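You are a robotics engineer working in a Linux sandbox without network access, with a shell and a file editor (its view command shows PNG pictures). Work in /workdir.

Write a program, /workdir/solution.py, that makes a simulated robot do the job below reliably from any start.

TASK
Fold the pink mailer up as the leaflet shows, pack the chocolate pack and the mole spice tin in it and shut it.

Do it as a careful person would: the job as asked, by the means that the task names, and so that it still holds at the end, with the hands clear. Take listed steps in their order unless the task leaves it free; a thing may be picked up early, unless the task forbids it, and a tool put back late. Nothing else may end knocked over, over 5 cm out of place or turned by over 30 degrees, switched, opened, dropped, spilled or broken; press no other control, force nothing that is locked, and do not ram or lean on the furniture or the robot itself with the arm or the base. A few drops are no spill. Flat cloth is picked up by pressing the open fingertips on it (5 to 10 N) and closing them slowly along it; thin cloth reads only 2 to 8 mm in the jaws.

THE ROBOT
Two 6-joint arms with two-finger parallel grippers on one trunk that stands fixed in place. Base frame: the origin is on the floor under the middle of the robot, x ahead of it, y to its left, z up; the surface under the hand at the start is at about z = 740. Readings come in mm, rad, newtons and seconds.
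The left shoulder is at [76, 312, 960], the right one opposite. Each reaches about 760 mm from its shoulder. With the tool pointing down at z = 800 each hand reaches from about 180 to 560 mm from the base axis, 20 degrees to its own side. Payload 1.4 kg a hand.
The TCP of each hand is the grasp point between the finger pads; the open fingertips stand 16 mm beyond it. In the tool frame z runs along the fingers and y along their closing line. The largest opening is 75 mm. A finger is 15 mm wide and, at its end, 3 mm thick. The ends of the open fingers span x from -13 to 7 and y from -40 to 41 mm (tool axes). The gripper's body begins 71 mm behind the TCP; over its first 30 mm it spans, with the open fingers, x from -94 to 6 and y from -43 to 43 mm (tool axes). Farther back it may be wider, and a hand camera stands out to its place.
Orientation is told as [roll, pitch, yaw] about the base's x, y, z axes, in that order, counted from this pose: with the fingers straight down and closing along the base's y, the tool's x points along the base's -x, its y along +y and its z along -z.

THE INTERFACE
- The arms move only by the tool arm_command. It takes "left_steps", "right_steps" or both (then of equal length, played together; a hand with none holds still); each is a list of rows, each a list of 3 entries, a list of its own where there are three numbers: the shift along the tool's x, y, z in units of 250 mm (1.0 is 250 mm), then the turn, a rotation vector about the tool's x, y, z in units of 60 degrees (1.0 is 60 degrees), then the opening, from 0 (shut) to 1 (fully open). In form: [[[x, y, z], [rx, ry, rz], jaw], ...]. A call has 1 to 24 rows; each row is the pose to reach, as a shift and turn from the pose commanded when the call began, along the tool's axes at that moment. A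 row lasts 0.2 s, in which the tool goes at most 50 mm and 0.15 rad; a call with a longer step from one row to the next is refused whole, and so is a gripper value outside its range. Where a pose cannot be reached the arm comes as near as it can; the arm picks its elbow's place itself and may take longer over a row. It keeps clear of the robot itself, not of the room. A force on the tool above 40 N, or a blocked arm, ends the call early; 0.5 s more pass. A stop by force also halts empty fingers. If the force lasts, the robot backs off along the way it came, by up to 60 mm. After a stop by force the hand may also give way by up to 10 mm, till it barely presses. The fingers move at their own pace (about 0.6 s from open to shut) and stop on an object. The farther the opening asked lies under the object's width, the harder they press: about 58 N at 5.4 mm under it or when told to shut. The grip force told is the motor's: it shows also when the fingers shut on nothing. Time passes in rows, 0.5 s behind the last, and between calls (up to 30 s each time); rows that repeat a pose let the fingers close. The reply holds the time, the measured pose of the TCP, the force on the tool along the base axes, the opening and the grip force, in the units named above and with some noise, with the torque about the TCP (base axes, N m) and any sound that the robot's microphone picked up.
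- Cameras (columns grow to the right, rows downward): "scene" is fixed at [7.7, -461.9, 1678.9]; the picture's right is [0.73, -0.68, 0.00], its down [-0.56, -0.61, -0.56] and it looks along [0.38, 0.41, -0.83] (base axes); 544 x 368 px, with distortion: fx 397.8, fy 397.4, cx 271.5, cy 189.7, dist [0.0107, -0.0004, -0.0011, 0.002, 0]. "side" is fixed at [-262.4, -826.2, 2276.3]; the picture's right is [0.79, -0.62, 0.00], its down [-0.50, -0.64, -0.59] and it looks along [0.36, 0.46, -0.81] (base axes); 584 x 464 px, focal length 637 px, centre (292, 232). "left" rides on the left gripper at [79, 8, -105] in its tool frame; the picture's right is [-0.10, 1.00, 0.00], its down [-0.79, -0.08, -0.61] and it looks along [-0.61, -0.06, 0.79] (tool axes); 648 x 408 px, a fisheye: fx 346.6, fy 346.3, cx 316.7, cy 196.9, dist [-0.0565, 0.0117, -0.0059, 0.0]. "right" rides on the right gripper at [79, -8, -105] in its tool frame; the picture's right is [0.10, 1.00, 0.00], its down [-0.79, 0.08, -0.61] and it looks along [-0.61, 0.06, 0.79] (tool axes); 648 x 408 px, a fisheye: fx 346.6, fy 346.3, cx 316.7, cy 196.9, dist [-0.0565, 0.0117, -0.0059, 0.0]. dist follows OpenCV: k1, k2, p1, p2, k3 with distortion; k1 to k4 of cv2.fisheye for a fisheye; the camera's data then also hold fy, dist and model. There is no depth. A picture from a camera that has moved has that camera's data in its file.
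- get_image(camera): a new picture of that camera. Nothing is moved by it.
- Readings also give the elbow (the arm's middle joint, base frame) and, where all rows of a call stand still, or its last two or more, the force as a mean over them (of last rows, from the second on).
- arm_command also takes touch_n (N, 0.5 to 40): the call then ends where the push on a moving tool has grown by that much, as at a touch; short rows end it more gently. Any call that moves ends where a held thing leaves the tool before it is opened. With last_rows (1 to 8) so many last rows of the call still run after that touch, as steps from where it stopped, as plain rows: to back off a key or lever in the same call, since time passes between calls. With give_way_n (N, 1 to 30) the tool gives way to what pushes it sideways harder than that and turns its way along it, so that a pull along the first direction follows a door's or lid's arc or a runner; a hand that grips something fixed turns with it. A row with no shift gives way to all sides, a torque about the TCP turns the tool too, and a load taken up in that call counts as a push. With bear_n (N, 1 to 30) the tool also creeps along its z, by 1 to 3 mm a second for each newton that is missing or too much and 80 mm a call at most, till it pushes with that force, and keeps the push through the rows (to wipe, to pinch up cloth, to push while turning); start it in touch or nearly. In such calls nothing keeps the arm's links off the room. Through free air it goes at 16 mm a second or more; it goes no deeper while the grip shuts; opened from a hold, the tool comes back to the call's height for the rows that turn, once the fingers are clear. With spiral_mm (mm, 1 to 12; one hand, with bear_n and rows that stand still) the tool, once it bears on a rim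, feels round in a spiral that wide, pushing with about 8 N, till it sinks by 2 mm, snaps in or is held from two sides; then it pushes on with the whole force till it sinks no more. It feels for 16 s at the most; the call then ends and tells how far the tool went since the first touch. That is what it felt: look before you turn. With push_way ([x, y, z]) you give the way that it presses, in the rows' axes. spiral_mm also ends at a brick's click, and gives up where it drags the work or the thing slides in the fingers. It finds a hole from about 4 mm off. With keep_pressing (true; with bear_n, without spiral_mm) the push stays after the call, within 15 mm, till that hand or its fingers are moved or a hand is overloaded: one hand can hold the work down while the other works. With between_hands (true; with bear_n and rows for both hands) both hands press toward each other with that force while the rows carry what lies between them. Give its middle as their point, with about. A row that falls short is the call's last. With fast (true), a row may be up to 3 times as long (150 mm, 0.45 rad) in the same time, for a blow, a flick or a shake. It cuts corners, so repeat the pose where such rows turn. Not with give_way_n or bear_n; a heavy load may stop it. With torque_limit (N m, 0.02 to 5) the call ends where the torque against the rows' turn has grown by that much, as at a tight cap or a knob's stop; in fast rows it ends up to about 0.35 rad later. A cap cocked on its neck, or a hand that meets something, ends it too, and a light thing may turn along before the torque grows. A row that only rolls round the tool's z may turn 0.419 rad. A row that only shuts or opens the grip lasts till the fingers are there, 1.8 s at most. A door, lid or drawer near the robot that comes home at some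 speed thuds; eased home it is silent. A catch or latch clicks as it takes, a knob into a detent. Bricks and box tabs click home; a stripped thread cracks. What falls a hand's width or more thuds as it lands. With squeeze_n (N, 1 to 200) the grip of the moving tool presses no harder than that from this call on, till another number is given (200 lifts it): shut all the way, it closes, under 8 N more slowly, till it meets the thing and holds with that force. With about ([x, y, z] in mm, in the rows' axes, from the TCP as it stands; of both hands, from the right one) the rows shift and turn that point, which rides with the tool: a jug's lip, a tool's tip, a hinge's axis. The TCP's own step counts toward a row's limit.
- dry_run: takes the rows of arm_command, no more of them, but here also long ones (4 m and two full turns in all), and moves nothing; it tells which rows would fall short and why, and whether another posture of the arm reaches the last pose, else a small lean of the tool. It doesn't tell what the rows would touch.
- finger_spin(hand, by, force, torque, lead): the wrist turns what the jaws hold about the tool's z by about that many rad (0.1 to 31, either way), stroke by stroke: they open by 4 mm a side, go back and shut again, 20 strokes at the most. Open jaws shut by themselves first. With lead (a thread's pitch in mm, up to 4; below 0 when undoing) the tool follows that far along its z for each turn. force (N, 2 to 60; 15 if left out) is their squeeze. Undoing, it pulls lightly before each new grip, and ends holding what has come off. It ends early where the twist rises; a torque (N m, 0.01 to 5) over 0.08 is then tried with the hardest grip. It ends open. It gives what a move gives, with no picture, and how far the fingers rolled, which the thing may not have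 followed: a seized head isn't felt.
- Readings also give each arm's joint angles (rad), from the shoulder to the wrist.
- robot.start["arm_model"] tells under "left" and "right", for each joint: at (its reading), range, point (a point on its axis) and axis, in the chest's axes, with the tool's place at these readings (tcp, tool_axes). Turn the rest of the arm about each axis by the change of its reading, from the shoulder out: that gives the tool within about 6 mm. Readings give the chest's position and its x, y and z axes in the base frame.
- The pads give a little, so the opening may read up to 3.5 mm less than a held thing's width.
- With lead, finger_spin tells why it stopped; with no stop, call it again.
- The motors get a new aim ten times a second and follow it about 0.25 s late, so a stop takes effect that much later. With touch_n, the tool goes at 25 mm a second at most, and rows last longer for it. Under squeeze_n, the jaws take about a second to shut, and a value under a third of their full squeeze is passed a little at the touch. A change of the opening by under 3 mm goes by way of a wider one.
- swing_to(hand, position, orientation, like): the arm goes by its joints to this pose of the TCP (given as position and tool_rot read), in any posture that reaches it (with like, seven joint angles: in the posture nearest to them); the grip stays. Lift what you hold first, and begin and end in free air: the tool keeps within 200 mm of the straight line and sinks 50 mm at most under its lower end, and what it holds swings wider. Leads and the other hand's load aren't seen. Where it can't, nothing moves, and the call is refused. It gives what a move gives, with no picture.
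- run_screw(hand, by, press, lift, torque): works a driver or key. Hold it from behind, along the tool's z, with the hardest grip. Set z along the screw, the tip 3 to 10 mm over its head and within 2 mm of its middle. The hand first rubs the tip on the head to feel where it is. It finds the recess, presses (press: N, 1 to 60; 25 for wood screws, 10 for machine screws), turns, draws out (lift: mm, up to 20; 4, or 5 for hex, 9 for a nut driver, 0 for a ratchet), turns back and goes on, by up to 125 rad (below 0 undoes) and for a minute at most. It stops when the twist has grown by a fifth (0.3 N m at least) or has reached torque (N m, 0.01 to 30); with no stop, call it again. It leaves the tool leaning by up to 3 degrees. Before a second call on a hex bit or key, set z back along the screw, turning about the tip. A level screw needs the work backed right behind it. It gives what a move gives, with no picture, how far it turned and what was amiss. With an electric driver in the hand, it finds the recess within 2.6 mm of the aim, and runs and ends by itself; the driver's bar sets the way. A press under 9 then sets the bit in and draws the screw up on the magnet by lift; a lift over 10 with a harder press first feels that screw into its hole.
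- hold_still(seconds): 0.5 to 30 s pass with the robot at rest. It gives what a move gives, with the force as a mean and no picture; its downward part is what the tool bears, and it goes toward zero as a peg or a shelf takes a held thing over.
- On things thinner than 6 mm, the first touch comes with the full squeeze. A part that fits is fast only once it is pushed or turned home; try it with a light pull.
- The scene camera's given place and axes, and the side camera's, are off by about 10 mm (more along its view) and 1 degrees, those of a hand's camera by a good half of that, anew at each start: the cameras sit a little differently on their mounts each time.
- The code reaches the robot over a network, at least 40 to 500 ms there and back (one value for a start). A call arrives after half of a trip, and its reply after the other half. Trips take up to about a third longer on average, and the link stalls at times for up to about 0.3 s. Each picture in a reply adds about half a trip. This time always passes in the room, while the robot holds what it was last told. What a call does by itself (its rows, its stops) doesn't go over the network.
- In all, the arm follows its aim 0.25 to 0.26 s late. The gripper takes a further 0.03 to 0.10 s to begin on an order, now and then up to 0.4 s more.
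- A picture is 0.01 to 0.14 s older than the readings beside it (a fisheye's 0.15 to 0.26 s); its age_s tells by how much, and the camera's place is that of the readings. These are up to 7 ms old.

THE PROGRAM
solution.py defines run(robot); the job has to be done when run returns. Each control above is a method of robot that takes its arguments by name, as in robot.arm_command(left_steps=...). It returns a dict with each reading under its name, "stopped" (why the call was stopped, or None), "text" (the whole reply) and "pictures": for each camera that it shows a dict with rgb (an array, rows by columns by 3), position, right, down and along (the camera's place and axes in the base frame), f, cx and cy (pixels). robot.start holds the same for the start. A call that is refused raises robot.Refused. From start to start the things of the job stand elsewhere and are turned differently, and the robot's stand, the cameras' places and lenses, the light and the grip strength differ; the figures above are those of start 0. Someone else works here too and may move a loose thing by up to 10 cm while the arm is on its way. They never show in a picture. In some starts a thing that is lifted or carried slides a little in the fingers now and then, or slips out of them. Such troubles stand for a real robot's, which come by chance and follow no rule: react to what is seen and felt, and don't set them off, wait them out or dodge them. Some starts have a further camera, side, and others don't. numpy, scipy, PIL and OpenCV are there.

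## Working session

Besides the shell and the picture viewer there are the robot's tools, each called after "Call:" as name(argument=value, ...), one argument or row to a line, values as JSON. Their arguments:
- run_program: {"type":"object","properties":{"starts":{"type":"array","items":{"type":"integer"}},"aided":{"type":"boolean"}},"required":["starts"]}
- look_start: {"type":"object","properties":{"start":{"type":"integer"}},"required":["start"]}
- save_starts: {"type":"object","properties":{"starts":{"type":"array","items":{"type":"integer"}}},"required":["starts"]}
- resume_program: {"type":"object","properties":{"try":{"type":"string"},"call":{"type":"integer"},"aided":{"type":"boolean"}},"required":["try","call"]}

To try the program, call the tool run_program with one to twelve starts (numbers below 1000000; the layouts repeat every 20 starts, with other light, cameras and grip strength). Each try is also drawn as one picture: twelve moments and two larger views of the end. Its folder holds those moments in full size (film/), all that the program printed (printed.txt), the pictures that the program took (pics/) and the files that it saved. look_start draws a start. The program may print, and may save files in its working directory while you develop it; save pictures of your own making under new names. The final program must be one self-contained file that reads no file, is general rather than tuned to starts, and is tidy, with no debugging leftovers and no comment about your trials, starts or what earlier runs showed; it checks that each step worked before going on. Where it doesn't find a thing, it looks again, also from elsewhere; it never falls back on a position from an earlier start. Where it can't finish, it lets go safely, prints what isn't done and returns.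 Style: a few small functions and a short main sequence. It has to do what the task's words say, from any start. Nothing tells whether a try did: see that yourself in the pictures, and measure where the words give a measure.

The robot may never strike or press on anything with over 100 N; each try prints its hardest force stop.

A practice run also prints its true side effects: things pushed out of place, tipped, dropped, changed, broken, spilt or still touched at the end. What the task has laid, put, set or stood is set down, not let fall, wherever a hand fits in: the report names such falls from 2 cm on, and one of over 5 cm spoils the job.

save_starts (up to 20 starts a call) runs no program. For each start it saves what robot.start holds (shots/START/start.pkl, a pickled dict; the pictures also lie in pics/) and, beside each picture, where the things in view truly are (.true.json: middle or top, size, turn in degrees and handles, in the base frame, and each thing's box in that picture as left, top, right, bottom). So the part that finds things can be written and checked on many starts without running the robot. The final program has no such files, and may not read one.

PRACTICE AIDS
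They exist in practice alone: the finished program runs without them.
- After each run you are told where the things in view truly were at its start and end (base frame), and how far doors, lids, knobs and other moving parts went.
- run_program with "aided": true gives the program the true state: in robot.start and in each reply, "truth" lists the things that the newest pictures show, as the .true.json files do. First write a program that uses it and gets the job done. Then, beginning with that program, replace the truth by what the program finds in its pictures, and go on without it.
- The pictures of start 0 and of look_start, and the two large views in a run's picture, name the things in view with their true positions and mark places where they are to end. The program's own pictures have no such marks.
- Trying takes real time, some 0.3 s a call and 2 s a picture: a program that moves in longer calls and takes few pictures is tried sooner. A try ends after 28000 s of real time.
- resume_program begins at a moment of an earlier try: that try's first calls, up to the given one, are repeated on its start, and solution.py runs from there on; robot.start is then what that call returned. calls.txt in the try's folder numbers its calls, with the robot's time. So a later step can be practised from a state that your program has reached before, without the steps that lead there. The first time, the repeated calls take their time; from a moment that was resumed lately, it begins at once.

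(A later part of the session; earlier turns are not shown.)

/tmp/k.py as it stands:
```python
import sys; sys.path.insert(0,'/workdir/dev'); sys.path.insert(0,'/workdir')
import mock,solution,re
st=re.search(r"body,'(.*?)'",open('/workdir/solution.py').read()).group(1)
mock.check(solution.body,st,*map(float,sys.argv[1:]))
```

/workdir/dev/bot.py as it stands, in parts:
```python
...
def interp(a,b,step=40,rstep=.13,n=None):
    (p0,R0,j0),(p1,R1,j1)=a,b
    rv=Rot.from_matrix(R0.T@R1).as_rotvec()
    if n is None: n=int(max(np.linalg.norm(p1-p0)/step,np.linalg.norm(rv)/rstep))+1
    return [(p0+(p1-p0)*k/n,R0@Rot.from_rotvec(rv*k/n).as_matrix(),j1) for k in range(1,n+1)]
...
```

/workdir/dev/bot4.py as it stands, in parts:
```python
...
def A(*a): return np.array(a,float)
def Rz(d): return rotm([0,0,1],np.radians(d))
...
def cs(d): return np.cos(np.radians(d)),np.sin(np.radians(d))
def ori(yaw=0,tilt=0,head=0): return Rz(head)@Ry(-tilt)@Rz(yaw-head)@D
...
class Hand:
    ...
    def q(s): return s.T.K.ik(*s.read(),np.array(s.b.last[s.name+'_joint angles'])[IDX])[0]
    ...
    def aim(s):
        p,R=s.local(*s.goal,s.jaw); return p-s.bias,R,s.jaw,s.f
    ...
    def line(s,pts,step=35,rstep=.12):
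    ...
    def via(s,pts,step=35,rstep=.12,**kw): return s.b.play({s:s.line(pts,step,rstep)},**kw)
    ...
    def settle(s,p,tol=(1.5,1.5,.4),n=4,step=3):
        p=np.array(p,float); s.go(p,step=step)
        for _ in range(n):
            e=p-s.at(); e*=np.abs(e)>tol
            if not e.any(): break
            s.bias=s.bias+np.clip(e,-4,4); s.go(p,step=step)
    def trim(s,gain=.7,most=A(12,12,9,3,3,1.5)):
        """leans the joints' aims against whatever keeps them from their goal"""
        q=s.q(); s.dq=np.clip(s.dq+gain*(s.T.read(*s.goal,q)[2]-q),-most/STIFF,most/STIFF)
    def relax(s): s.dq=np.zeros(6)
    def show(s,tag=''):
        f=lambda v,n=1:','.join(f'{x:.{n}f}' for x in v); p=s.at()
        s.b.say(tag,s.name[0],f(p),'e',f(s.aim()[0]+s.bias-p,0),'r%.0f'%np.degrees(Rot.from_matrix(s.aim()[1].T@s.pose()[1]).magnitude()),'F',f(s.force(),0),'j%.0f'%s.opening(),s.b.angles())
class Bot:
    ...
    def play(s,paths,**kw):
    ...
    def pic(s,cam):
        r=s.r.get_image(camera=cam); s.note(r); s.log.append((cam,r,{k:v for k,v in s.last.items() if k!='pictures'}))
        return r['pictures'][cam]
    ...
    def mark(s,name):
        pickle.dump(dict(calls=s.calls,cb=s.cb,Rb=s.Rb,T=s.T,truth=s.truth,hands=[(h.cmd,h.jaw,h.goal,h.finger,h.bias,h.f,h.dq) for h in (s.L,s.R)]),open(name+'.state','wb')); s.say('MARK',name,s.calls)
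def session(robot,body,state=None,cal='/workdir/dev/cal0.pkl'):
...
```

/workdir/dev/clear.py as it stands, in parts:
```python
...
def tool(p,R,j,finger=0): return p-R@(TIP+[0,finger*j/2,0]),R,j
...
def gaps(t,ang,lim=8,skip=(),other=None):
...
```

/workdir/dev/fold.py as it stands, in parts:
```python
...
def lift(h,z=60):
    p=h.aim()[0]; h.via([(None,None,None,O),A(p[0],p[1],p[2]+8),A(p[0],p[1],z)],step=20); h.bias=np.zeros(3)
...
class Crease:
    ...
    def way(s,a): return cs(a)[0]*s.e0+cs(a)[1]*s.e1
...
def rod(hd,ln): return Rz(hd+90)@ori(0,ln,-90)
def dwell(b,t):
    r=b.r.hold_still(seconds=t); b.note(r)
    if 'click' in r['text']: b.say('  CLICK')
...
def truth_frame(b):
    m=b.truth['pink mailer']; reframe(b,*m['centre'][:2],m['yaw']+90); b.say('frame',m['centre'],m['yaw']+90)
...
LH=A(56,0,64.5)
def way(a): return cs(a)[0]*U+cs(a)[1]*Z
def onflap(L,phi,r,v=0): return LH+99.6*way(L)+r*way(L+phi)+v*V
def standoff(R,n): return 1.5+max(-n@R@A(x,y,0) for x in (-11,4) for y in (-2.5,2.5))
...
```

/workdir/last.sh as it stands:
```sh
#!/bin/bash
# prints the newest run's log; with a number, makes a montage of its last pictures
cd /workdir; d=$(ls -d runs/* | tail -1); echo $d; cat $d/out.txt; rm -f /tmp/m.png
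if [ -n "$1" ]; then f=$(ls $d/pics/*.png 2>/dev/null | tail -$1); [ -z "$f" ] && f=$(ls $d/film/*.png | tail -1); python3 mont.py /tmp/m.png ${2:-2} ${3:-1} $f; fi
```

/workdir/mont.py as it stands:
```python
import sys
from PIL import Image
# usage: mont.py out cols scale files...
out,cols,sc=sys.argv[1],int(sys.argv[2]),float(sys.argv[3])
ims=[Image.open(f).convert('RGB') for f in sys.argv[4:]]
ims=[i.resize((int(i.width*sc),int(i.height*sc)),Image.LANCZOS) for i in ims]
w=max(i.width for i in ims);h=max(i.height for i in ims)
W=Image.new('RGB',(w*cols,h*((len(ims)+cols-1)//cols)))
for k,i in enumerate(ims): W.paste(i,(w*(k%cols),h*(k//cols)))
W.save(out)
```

```bash
cd /workdir
cat >> dev/fold.py <<'E'
def hold_rim(h,u=-15,N=25):
    h.finger=0; R=ori(0,28,-90); h.via([(A(u,150,100),R,0,O),A(u,87,78)]); h.settle(A(u,85.5,71),tol=(3,.8,1)); h.via([A(u,85.5,66),(None,None,None,-N*Z)],step=3); h.show('rim')
def tuck(h,r=38,v=-30):
    o=h.other; po,Ro,jo,fo=o.aim(); h.finger=0
    def pose(L,phi,f):
        n=way(L+phi-90); R=rod(np.interp(L+phi,[150,250],[-88,-62]),46); return onflap(L,phi,r,v)+standoff(R,n)*n,R,0,-f*n
    p,R,_,_=pose(85,32,0); h.via([(A(35,80,228),R),A(45,v,225),p],step=20)
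    for keys in (((95,48,2),(105,60,4)),((113,72,6),(120,85,8)),((126,96,10),(133,105,11)),((140,109,11),(147,109,11)),((152,107,11),(157,104,11))):
        pts=h.line([pose(*k) for k in keys],step=6,rstep=.06); h.b.play({h:pts,o:[(po,Ro,jo,fo-.6*q[3][0]*U) for q in pts]}); h.trim(); h.show(keys[-1][:2])
E
cat > solution.py <<'E'
import sys; sys.path.insert(0,'/workdir/dev')
from fold import *
def body(b):
    L,R=b.L,b.R
    R.via([A(85,0,50),A(92,150,90)]); truth_frame(b); hold_rim(R); b.mark('rim'); tuck(L); R.show(); b.mark('tucked'); b.pic('left')
def run(robot): session(robot,body,'060_start0/prefold')
E
python3 /tmp/k.py
```

```text
end t=0 {'l': [147, 92, 66, 69, 69, 49, 193], 'r': [155, 48, 56, 58, 29, 95, 241]}
RuntimeError('unreachable right [ 92. 150.  90.] [-62.   0.  -7.] [ 0.02  1.35  0.59  1.38  0.53 -0.21]') ['wrapped:35', 'body:5', 'via:45', 'play:79']
```

Call:
resume_program(
  try="060_start0",
  call=309,
  aided=true,
)

```text
start 0: the program ran to its end; ended at 626 s after 0 calls; force stops 0; side effects: none; picture: runs/061_start0/film.png
truly, at the start (base frame, mm): pink mailer middle [318.0, 10.0, 741.0], turned -92.0 degrees; chocolate pack middle [591.0, 195.0, 750.0], turned -7.0 degrees; pink mailer inside top [322.0, 10.0, 743.0], turned -92.0 degrees; mole spice tin middle [509.0, -191.0, 750.0], turned -144.0 degrees; masa trough middle [531.0, -632.0, 752.0], turned -82.0 degrees; pink mailer left inner wall middle [323.0, 199.0, 741.0], turned to -0.0 degrees (shut 90.0, open 0.0); pink mailer right inner wall middle [313.0, -179.0, 741.0], turned to -0.0 degrees (shut 90.0, open 0.0); crank grip middle [705.0, -535.0, 767.0], turned -90.0 degrees; pink mailer left wall top middle [323.0, 165.0, 741.0],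 turned to -0.0 degrees (shut 90.0, open 0.0); pink mailer right wall top middle [314.0, -145.0, 741.0], turned to -0.0 degrees (shut 90.0, open 0.0); pink mailer left outer wall middle [322.0, 130.0, 741.0], turned to -0.0 degrees (shut 90.0, open 0.0)
truly, at the end (base frame, mm): pink mailer middle [441.0, 2.0, 741.0], turned -91.0 degrees; chocolate pack middle [604.0, 139.0, 750.0], turned 10.0 degrees; pink mailer inside top [445.0, 2.0, 743.0], turned -91.0 degrees; mole spice tin middle [509.0, -191.0, 750.0], turned -144.0 degrees; pink mailer back wall middle [494.0, 1.0, 773.0], turned to 87.4 degrees (shut 90.0, open 0.0); pink mailer lid middle [497.0, 1.0, 854.0], turned to 0.4 degrees (shut 90.0, open 0.0); pink mailer right back ear middle [470.0, -84.0, 773.0], turned to 89.4 degrees (shut 90.0, open 0.0); pink mailer right lid wing middle [473.0, -72.0, 855.0], turned to 99.1 degrees (shut 90.0, open 0.0); pink mailer left back ear middle [473.0, 87.0, 773.0], turned to 89.4 degrees (shut 90.0, open 0.0); pink mailer right inner wall middle [440.0, -79.0, 775.0], turned to 97.4 degrees (shut 90.0, open 0.0); pink mailer right wall top middle [439.0, -83.0, 805.0], turned to 81.9 degrees (shut 90.0, open 0.0); pink mailer right outer wall middle [439.0, -86.0, 773.0], turned to 89.6 degrees (shut 90.0, open 0.0); pink mailer left lid wing middle [475.0, 78.0, 855.0], turned to 90.6 degrees (shut 90.0, open 0.0); pink mailer left inner wall middle [442.0, 84.0, 775.0], turned to 96.2 degrees (shut 90.0, open 0.0); pink mailer left wall top middle [442.0, 87.0, 805.0], turned to 83.0 degrees (shut 90.0, open 0.0); pink mailer tuck flap middle [482.0, 1.0, 926.0], turned to 40.0 degrees (shut 90.0, open 0.0)
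truly, parts that move: pink mailer left inner wall turns from 90 (shut) to 0 (open) degrees: -0 at the start, -0 to 96.2 on the way, 96.2 at the end; pink mailer right inner wall turns from 90 (shut) to 0 (open) degrees: -0 at the start, -0 to 97.4 on the way, 97.4 at the end; pink mailer left wall top turns from 90 (shut) to 0 (open) degrees: -0 at the start, -0 to 83.1 on the way, 83 at the end; pink mailer right wall top turns from 90 (shut) to 0 (open) degrees: -0 at the start, -0 to 81.9 on the way, 81.9 at the end; pink mailer left outer wall turns from 90 (shut) to 0 (open) degrees: -0 at the start, -0 to 89.6 on the way, 89.6 at the end; pink mailer right lid wing turns from 90 (shut) to 0 (open) degrees: 99.1 at the start, 99.1 to 99.1 on the way, 99.1 at the end; pink mailer right outer wall turns from 90 (shut) to 0 (open) degrees: 89.6 at the start, 89.6 to 89.6 on the way, 89.6 at the end; pink mailer right back ear turns from 90 (shut) to 0 (open) degrees: 89.4 at the start, 89.4 to 89.4 on the way, 89.4 at the end
```

```bash
cd /workdir; ./last.sh 1 | cut -c1-200
```

```text
runs/061_start0
RuntimeError('unreachable right [ 92. 150.  90.] [-62.   0.  -7.] [ 0.02  1.35  0.59  1.38  0.53 -0.21]') ['body:5', 'via:45', 'play:79']
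```

```bash
cd /workdir; sed -i 's/R.via(\[A(85,0,50),A(92,150,90)\])/R.via([A(85,0,50),(A(85,140,90),rod(-85,60))])/' solution.py; python3 /tmp/k.py
```

```text
rim t=8 {'l': [147, 92, 66, 69, 69, 49, 193], 'r': [150, 40, 39, 41, 29, 95, 154]}
tucked t=25 {'l': [142, 64, 40, 20, 41, 51, 90], 'r': [154, 75, 83, 48, 68, 99, 144]}
end t=25 {}
```

Call:
resume_program(
  try="060_start0",
  call=309,
  aided=true,
)

```text
start 0: the program ran to its end; ended at 654 s after 11 calls; force stops 1, the hardest at 40 N; side effects: gift box flap is still touched; gift box right roll is still touched; picture: runs/062_start0/film.png
truly, at the start (base frame, mm): pink mailer middle [318.0, 10.0, 741.0], turned -92.0 degrees; chocolate pack middle [591.0, 195.0, 750.0], turned -7.0 degrees; pink mailer inside top [322.0, 10.0, 743.0], turned -92.0 degrees; mole spice tin middle [509.0, -191.0, 750.0], turned -144.0 degrees; masa trough middle [531.0, -632.0, 752.0], turned -82.0 degrees; pink mailer left inner wall middle [323.0, 199.0, 741.0], turned to -0.0 degrees (shut 90.0, open 0.0); pink mailer right inner wall middle [313.0, -179.0, 741.0], turned to -0.0 degrees (shut 90.0, open 0.0); crank grip middle [705.0, -535.0, 767.0], turned -90.0 degrees; pink mailer left wall top middle [323.0, 165.0, 741.0], turned to -0.0 degrees (shut 90.0, open 0.0); pink mailer right wall top middle [314.0, -145.0, 741.0], turned to -0.0 degrees (shut 90.0, open 0.0); pink mailer left outer wall middle [322.0, 130.0, 741.0], turned to -0.0 degrees (shut 90.0, open 0.0)
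truly, at the end (base frame, mm): pink mailer middle [446.0, 0.0, 741.0], turned -92.0 degrees; chocolate pack middle [604.0, 139.0, 750.0], turned 10.0 degrees; pink mailer inside top [450.0, 0.0, 743.0], turned -92.0 degrees; mole spice tin middle [509.0, -191.0, 750.0], turned -144.0 degrees; pink mailer right wall top middle [444.0, -85.0, 804.0], turned to 93.0 degrees (shut 90.0, open 0.0); pink mailer tuck flap middle [448.0, 0.0, 879.0], turned to 111.6 degrees (shut 90.0, open 0.0); pink mailer right lid wing middle [462.0, -73.0, 843.0], turned to 99.0 degrees (shut 90.0, open 0.0); pink mailer right front ear middle [412.0, -84.0, 773.0], turned to 89.4 degrees (shut 90.0, open 0.0); pink mailer right outer wall middle [443.0, -88.0, 773.0], turned to 89.5 degrees (shut 90.0, open 0.0); pink mailer right inner wall middle [444.0, -81.0, 773.0], turned to 86.3 degrees (shut 90.0, open 0.0); pink mailer right back ear middle [475.0, -86.0, 774.0], turned to 89.4 degrees (shut 90.0, open 0.0); pink mailer lid middle [486.0, -1.0, 851.0], turned to 26.0 degrees (shut 90.0, open 0.0); pink mailer front wall middle [392.0, 2.0, 773.0], turned to 84.8 degrees (shut 90.0, open 0.0); pink mailer left lid wing middle [467.0, 77.0, 843.0], turned to 90.5 degrees (shut 90.0, open 0.0); pink mailer back wall middle [500.0, -1.0, 773.0], turned to 84.6 degrees (shut 90.0, open 0.0); pink mailer left wall top middle [448.0, 86.0, 805.0], turned to 82.2 degrees (shut 90.0, open 0.0)
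truly, parts that move: pink mailer left inner wall turns from 90 (shut) to 0 (open) degrees: -0 at the start, -0 to 96.2 on the way, 96.2 at the end; pink mailer right inner wall turns from 90 (shut) to 0 (open) degrees: -0 at the start, -0 to 97.4 on the way, 86.3 at the end; pink mailer left wall top turns from 90 (shut) to 0 (open) degrees: -0 at the start, -0 to 83 on the way, 82.2 at the end; pink mailer right wall top turns from 90 (shut) to 0 (open) degrees: -0 at the start, -0 to 94.1 on the way, 93 at the end; pink mailer left outer wall turns from 90 (shut) to 0 (open) degrees: -0 at the start, -0 to -0 on the way, -0 at the end; pink mailer back wall turns from 90 (shut) to 0 (open) degrees: 87.4 at the start, 84.6 to 91.2 on the way, 84.6 at the end; pink mailer lid turns from 90 (shut) to 0 (open) degrees: 0.4 at the start, 0.4 to 26 on the way, 26 at the end; pink mailer right back ear turns from 90 (shut) to 0 (open) degrees: 89.4 at the start, 89.4 to 91.1 on the way, 89.4 at the end
```

```bash
cd /workdir; ./last.sh 1 | cut -c1-200
```

```text
runs/062_start0
frame [441.0, 2.0, 741.0] -1.0
rim r -18.0,84.2,62.6 e 3,1,1 r1 F -1,1,22 j0 BW=87 FW=84 LLW=91 LWT=83 RBE=90 RFE=90 RIW=86 RLW=99 ROW=90 RWT=93 TF=40 box=0,0,1/-1/t0
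MARK rim 314
(105, 60) l -6.5,-28.1,171.6 e 1,-1,3 r0 F 5,-2,2 j0 BW=91 FW=85 lid=12 RIW=85 RWT=94 TF=64
(120, 85) l -28.6,-26.6,138.8 e -3,-3,2 r1 F 1,-2,4 j0 lid=18 TF=101
(133, 105) l -21.0,-31.1,125.7 e -20,2,-15 r6 F -2,1,10 j0 BW=89 LWT=82 lid=22 RBE=91 TF=116
  EXTRA ['stopped in row 6 (left hand): the force on the tool passed its limit at 40 N (the readings are from after the stop); the commanded pose is now the mea']
RuntimeError('stopped') ['body:5', 'tuck:186', 'play:97']
```

```bash
cd /workdir; cat > solution.py <<'E'
import sys; sys.path.insert(0,'/workdir/dev')
from fold import *
def body(b):
    L,R=b.L,b.R
    def pose(a,f=3,s=88):
        n=way(a-90); Rr=rod(np.interp(a,[90,180],[-97,-85]),50); return LH-2*U+s*way(a)+20*V+standoff(Rr,n)*n,Rr,0,-f*n
    L.via([(A(75,90,225),rod(-88,50)),A(80,50,190),pose(78,0)])
    for a in (100,110,120,130,140):
        L.via([pose(a-5),pose(a)],step=6); L.trim(); dwell(b,.5); L.show(a)
    b.pic('right'); b.pic('side')
def run(robot): session(robot,body,'062_start0/rim')
E
python3 /tmp/k.py
```

```text
end t=0 {'l': [147, 92, 66, 69, 69, 49, 193], 'r': [154, 75, 84, 51, 69, 99, 154]}
RuntimeError('unreachable left [ 78.14  20.   149.34] [-50.  -0.  -7.] [0.26 1.15 0.62 1.19 0.67 0.19]') ['wrapped:35', 'body:7', 'via:45', 'play:79']
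```

Call:
resume_program(
  try="062_start0",
  call=314,
  aided=true,
)

```text
start 0: the program ran to its end; ended at 636 s after 0 calls; force stops 0; side effects: gift box right roll is still touched; picture: runs/063_start0/film.png
truly, at the start (base frame, mm): pink mailer middle [318.0, 10.0, 741.0], turned -92.0 degrees; chocolate pack middle [591.0, 195.0, 750.0], turned -7.0 degrees; pink mailer inside top [322.0, 10.0, 743.0], turned -92.0 degrees; mole spice tin middle [509.0, -191.0, 750.0], turned -144.0 degrees; masa trough middle [531.0, -632.0, 752.0], turned -82.0 degrees; pink mailer left inner wall middle [323.0, 199.0, 741.0], turned to -0.0 degrees (shut 90.0, open 0.0); pink mailer right inner wall middle [313.0, -179.0, 741.0], turned to -0.0 degrees (shut 90.0, open 0.0); crank grip middle [705.0, -535.0, 767.0], turned -90.0 degrees; pink mailer left wall top middle [323.0, 165.0, 741.0], turned to -0.0 degrees (shut 90.0, open 0.0); pink mailer right wall top middle [314.0, -145.0, 741.0], turned to -0.0 degrees (shut 90.0, open 0.0); pink mailer left outer wall middle [322.0, 130.0, 741.0], turned to -0.0 degrees (shut 90.0, open 0.0)
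truly, at the end (base frame, mm): pink mailer middle [441.0, 2.0, 741.0], turned -91.0 degrees; chocolate pack middle [604.0, 139.0, 750.0], turned 10.0 degrees; pink mailer inside top [445.0, 2.0, 743.0], turned -91.0 degrees; mole spice tin middle [509.0, -191.0, 750.0], turned -144.0 degrees; pink mailer right wall top middle [439.0, -82.0, 804.0], turned to 93.1 degrees (shut 90.0, open 0.0); pink mailer right outer wall middle [439.0, -86.0, 773.0], turned to 90.4 degrees (shut 90.0, open 0.0); pink mailer right inner wall middle [440.0, -79.0, 773.0], turned to 86.2 degrees (shut 90.0, open 0.0); pink mailer right front ear middle [408.0, -82.0, 774.0], turned to 90.0 degrees (shut 90.0, open 0.0); pink mailer right lid wing middle [473.0, -72.0, 855.0], turned to 99.1 degrees (shut 90.0, open 0.0); pink mailer right back ear middle [470.0, -83.0, 773.0], turned to 90.1 degrees (shut 90.0, open 0.0); pink mailer front wall middle [386.0, 3.0, 773.0], turned to 84.5 degrees (shut 90.0, open 0.0); pink mailer tuck flap middle [482.0, 1.0, 926.0], turned to 40.0 degrees (shut 90.0, open 0.0); pink mailer lid middle [497.0, 1.0, 854.0], turned to 0.4 degrees (shut 90.0, open 0.0); pink mailer back wall middle [494.0, 1.0, 773.0], turned to 87.4 degrees (shut 90.0, open 0.0); pink mailer left lid wing middle [475.0, 78.0, 855.0], turned to 90.6 degrees (shut 90.0, open 0.0); pink mailer left wall top middle [442.0, 87.0, 805.0], turned to 83.0 degrees (shut 90.0, open 0.0)
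truly, parts that move: pink mailer left inner wall turns from 90 (shut) to 0 (open) degrees: -0 at the start, -0 to 96.2 on the way, 96.2 at the end; pink mailer right inner wall turns from 90 (shut) to 0 (open) degrees: -0 at the start, -0 to 97.4 on the way, 86.2 at the end; pink mailer left wall top turns from 90 (shut) to 0 (open) degrees: -0 at the start, -0 to 83 on the way, 83 at the end; pink mailer right wall top turns from 90 (shut) to 0 (open) degrees: -0 at the start, -0 to 93.1 on the way, 93.1 at the end; pink mailer left outer wall turns from 90 (shut) to 0 (open) degrees: -0 at the start, -0 to -0 on the way, -0 at the end; pink mailer back wall turns from 90 (shut) to 0 (open) degrees: 87.4 at the start, 87.4 to 87.4 on the way, 87.4 at the end; pink mailer lid turns from 90 (shut) to 0 (open) degrees: 0.4 at the start, 0.4 to 0.4 on the way, 0.4 at the end; pink mailer right back ear turns from 90 (shut) to 0 (open) degrees: 89.4 at the start, 89.4 to 90.1 on the way, 90.1 at the end
```

```bash
cd /workdir; ./last.sh 2 | cut -c1-200
```

```text
runs/063_start0
RuntimeError('unreachable left [ 78.14  20.   149.34] [-50.  -0.  -7.] [0.26 1.15 0.62 1.19 0.67 0.19]') ['body:7', 'via:45', 'play:79']
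```

View /tmp/m.png

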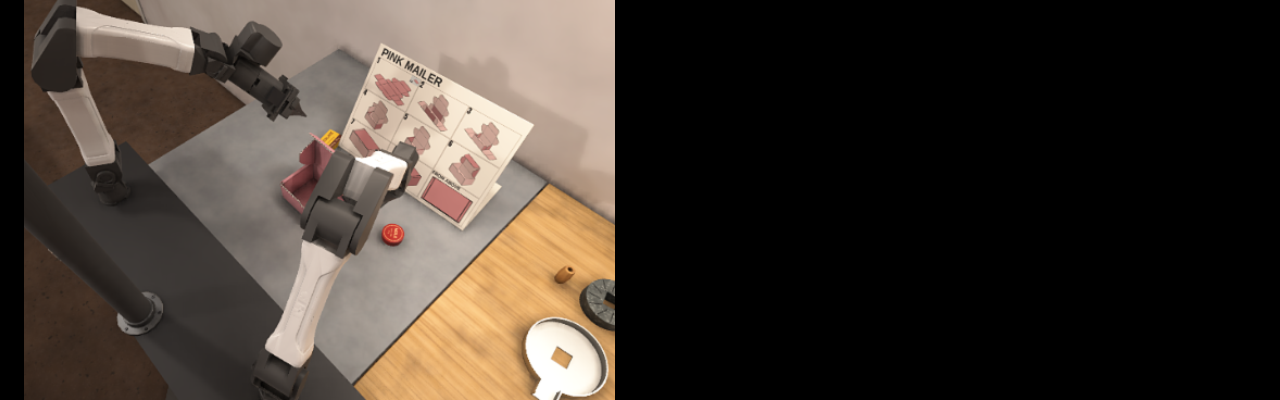

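```bash
cd /workdir; sed -i 's/\[-97,-85\]/[-88,-85]/; s/+20\*V/+35*V/; s/pose(78,0)/pose(80,0)/; s/A(80,50,190)/A(76,50,190)/' solution.py; python3 /tmp/k.py
```

```text
end t=15 {'l': [147, 59, 29, 9, 37, 49, 161], 'r': [154, 75, 84, 51, 69, 99, 154]}
```

Call:
resume_program(
  try="062_start0",
  call=314,
  aided=true,
)

```text
start 0: the program ran to its end; ended at 659 s after 13 calls; force stops 0; side effects: gift box lid is still touched; gift box right roll is still touched; picture: runs/064_start0/film.png
truly, at the start (base frame, mm): pink mailer middle [318.0, 10.0, 741.0], turned -92.0 degrees; chocolate pack middle [591.0, 195.0, 750.0], turned -7.0 degrees; pink mailer inside top [322.0, 10.0, 743.0], turned -92.0 degrees; mole spice tin middle [509.0, -191.0, 750.0], turned -144.0 degrees; masa trough middle [531.0, -632.0, 752.0], turned -82.0 degrees; pink mailer left inner wall middle [323.0, 199.0, 741.0], turned to -0.0 degrees (shut 90.0, open 0.0); pink mailer right inner wall middle [313.0, -179.0, 741.0], turned to -0.0 degrees (shut 90.0, open 0.0); crank grip middle [705.0, -535.0, 767.0], turned -90.0 degrees; pink mailer left wall top middle [323.0, 165.0, 741.0], turned to -0.0 degrees (shut 90.0, open 0.0); pink mailer right wall top middle [314.0, -145.0, 741.0], turned to -0.0 degrees (shut 90.0, open 0.0); pink mailer left outer wall middle [322.0, 130.0, 741.0], turned to -0.0 degrees (shut 90.0, open 0.0)
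truly, at the end (base frame, mm): pink mailer middle [439.0, 2.0, 741.0], turned -90.0 degrees; chocolate pack middle [604.0, 139.0, 750.0], turned 10.0 degrees; pink mailer inside top [443.0, 2.0, 743.0], turned -90.0 degrees; mole spice tin middle [509.0, -191.0, 750.0], turned -144.0 degrees; pink mailer right lid wing middle [437.0, -71.0, 822.0], turned to 99.1 degrees (shut 90.0, open 0.0); pink mailer right wall top middle [439.0, -82.0, 804.0], turned to 94.1 degrees (shut 90.0, open 0.0); pink mailer right outer wall middle [439.0, -86.0, 773.0], turned to 90.4 degrees (shut 90.0, open 0.0); pink mailer right inner wall middle [439.0, -79.0, 773.0], turned to 85.3 degrees (shut 90.0, open 0.0); pink mailer right front ear middle [407.0, -82.0, 773.0], turned to 90.0 degrees (shut 90.0, open 0.0); pink mailer left lid wing middle [438.0, 79.0, 822.0], turned to 90.6 degrees (shut 90.0, open 0.0); pink mailer right back ear middle [467.0, -83.0, 771.0], turned to 90.1 degrees (shut 90.0, open 0.0); pink mailer lid middle [453.0, 2.0, 838.0], turned to 45.9 degrees (shut 90.0, open 0.0); pink mailer tuck flap middle [389.0, 3.0, 874.0], turned to 40.0 degrees (shut 90.0, open 0.0); pink mailer left wall top middle [440.0, 88.0, 805.0], turned to 82.8 degrees (shut 90.0, open 0.0); pink mailer left inner wall middle [440.0, 84.0, 775.0], turned to 96.4 degrees (shut 90.0, open 0.0); pink mailer left outer wall middle [440.0, 91.0, 773.0], turned to 89.6 degrees (shut 90.0, open 0.0)
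truly, parts that move: pink mailer left inner wall turns from 90 (shut) to 0 (open) degrees: -0 at the start, -0 to 96.4 on the way, 96.4 at the end; pink mailer right inner wall turns from 90 (shut) to 0 (open) degrees: -0 at the start, -0 to 86.2 on the way, 85.3 at the end; pink mailer left wall top turns from 90 (shut) to 0 (open) degrees: -0 at the start, -0 to 83 on the way, 82.8 at the end; pink mailer right wall top turns from 90 (shut) to 0 (open) degrees: -0 at the start, -0 to 94.1 on the way, 94.1 at the end; pink mailer left outer wall turns from 90 (shut) to 0 (open) degrees: -0 at the start, -0 to 89.6 on the way, 89.6 at the end; pink mailer right outer wall turns from 90 (shut) to 0 (open) degrees: 90.4 at the start, 90.4 to 90.4 on the way, 90.4 at the end; pink mailer right front ear turns from 90 (shut) to 0 (open) degrees: 90 at the start, 90 to 90 on the way, 90 at the end; pink mailer right lid wing turns from 90 (shut) to 0 (open) degrees: 99.1 at the start, 99.1 to 99.1 on the way, 99.1 at the end
```

```bash
cd /workdir; ./last.sh 2 | cut -c1-200
```

```text
runs/064_start0
100 l 42.7,35.2,149.7 e 2,1,2 r1 F 4,0,-1 j0 BW=91 FW=85 LLW=91 LWT=83 lid=7 RBE=90 RFE=90 RIW=85 RLW=99 ROW=90 RWT=94 TF=40 box=0,0,1/-1/t0
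110 l 32.3,35.8,148.5 e -3,0,1 r1 F 7,1,-0 j0 lid=13 box=-1,-0,1/-1/t0
120 l 16.8,35.8,143.4 e -2,0,0 r1 F 7,1,-0 j0 lid=23 box=-1,-0,1/0/t0
130 l 1.9,35.9,135.3 e -0,-0,0 r0 F 6,1,1 j0 LIW=96 lid=34
140 l -10.9,36.2,124.4 e 1,-0,1 r0 F 6,-0,0 j0 LOW=90 lid=46 box=-2,-0,1/0/t0
```

View /tmp/m.png

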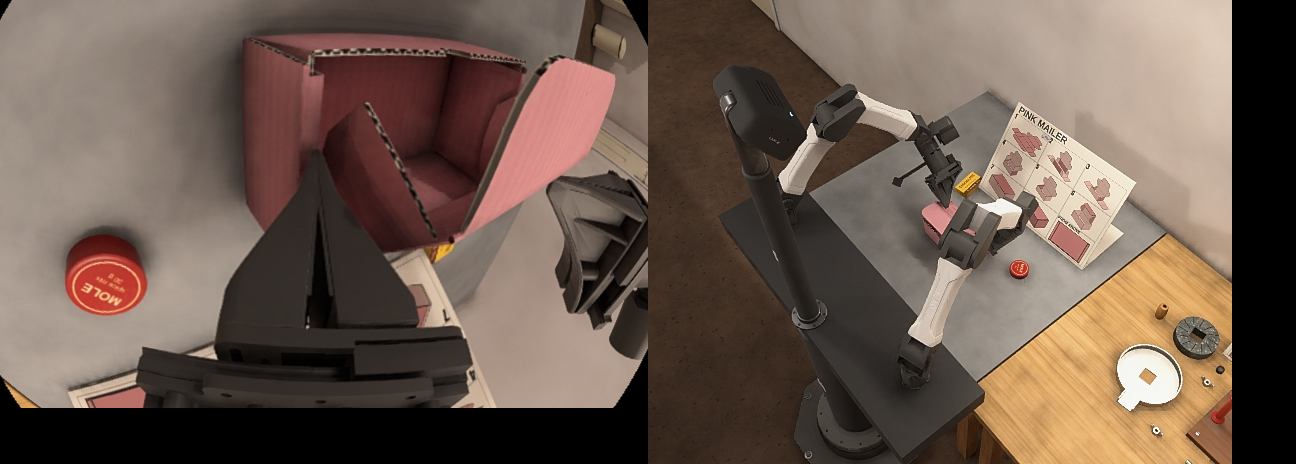

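```bash
cd /workdir
cat >> dev/fold.py <<'E'
def fork(L,phi,a=25,r=40,v=30,gap=0,lean=50):
    """pose whose two fingertips rest on the lid and on the flap"""
    H=A(53,0,64.5); C=H+99.6*way(L); T1=C-a*way(L)+1.5*way(L-90); T2=C+r*way(L+phi)+(1.5+gap)*way(L+phi-90)
    t=A(0,-cs(lean)[1],-cs(lean)[0]); d=T2-T1; d[1]=-(d@t)/t[1]; w=np.linalg.norm(d); c=d/w
    R=np.c_[np.cross(-c,t),-c,t]
    if (R[:,0]@way(L+phi/2-90))>0: R=R@Rz(180)
    return T1+d/2+v*V-4*R[:,0],R,min(w,75)
def tuck(h):
    o=h.other; po,Ro,jo,fo=o.aim(); h.finger=0
    def pose(L,phi,gap,f1,f2): return (*fork(L,phi,gap=gap),-f1*way(L-90)-f2*way(L+phi-90))
    p,R,j,_=pose(82,35,3,0,0); h.via([(p+A(8,90,30),R,j),p+8*U,p],step=20)
    for keys in (((100,38,3,3,0),),((115,50,0,2,1),(125,75,0,1,5)),((133,100,0,3,8),(140,110,0,4,8)),((147,110,0,4,8),(156,106,0,4,8))):
        pts=h.line([pose(*k) for k in keys],step=6,rstep=.1); h.b.play({h:pts,o:[(po,Ro,jo,fo-.6*q[3][0]*U) for q in pts]}); h.trim(); h.show(keys[-1][:2])
def shut(h):
    o=h.other; po,Ro,jo,fo=o.aim()
    for keys in (((158,90,0,4,3),(162,70,2,5,0)),((170,40,6,8,0),),((176,15,8,10,0),(181,0,8,14,0))):
        pts=h.line([(*fork(L,phi,gap=gap),-f1*way(L-90)-f2*way(L+phi-90)) for L,phi,gap,f1,f2 in keys],step=6,rstep=.1); h.b.play({h:pts,o:[(po,Ro,jo,fo)]}); h.trim(); h.show(keys[-1][:2])
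    dwell(h.b,4); h.relax(); p=h.aim()[0]; h.via([(None,None,None,O),p+15*Z],step=3); h.show('up'); h.via([p+A(0,100,80)]); dwell(h.b,3); h.show('off')
E
cat > solution.py <<'E'
import sys; sys.path.insert(0,'/workdir/dev')
from fold import *
def body(b):
    L,R=b.L,b.R
    tuck(L); b.mark('tucked'); shut(L); lift(R,110); dwell(b,5); R.show('free'); b.mark('shut'); b.pic('right')
def run(robot): session(robot,body,'062_start0/rim')
E
python3 /tmp/k.py; cat > /tmp/c.py <<'E'
import sys; sys.path.insert(0,'/workdir/dev')
from clear import *
from fold import *
for L,phi,g in ((85,35,3),(115,50,0),(133,100,0),(156,106,0),(162,70,2),(170,40,6),(181,0,8)):
    p,R,j=fork(L,phi,gap=g); t=tool(p,R,j)
    print(L,phi,round(j),gaps(t,dict(BW=89,lid=L-89,flap=phi if L<157 else 100,LLW=92,RLW=92,FW=85,LOW=90,LWT=90,LIW=90,LFE=90,LBE=90),lim=5))
E
python3 /tmp/c.py
```

```text
tucked t=14 {'l': [147, 59, 35, 12, 37, 8, 116], 'r': [154, 74, 84, 49, 69, 99, 148]}
shut t=37 {'l': [147, 90, 50, 47, 38, 12, 105], 'r': [154, 74, 84, 43, 63, 96, 148]}
end t=37 {}
85 35 75 fing+/lid:-2 fing+/flap:-2 tip+/lid:-1 tip-/flap:2 tip+/flap:2
115 50 67 tip+/lid:1 tip-/flap:1
133 100 47 tip-/flap:1 tip+/lid:1
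156 106 50 tip-/flap:-0 tip+/lid:1 tip-/FW:4
162 70 60 tip+/lid:2
170 40 65 tip+/lid:1
181 0 66 tip+/lid:0
```

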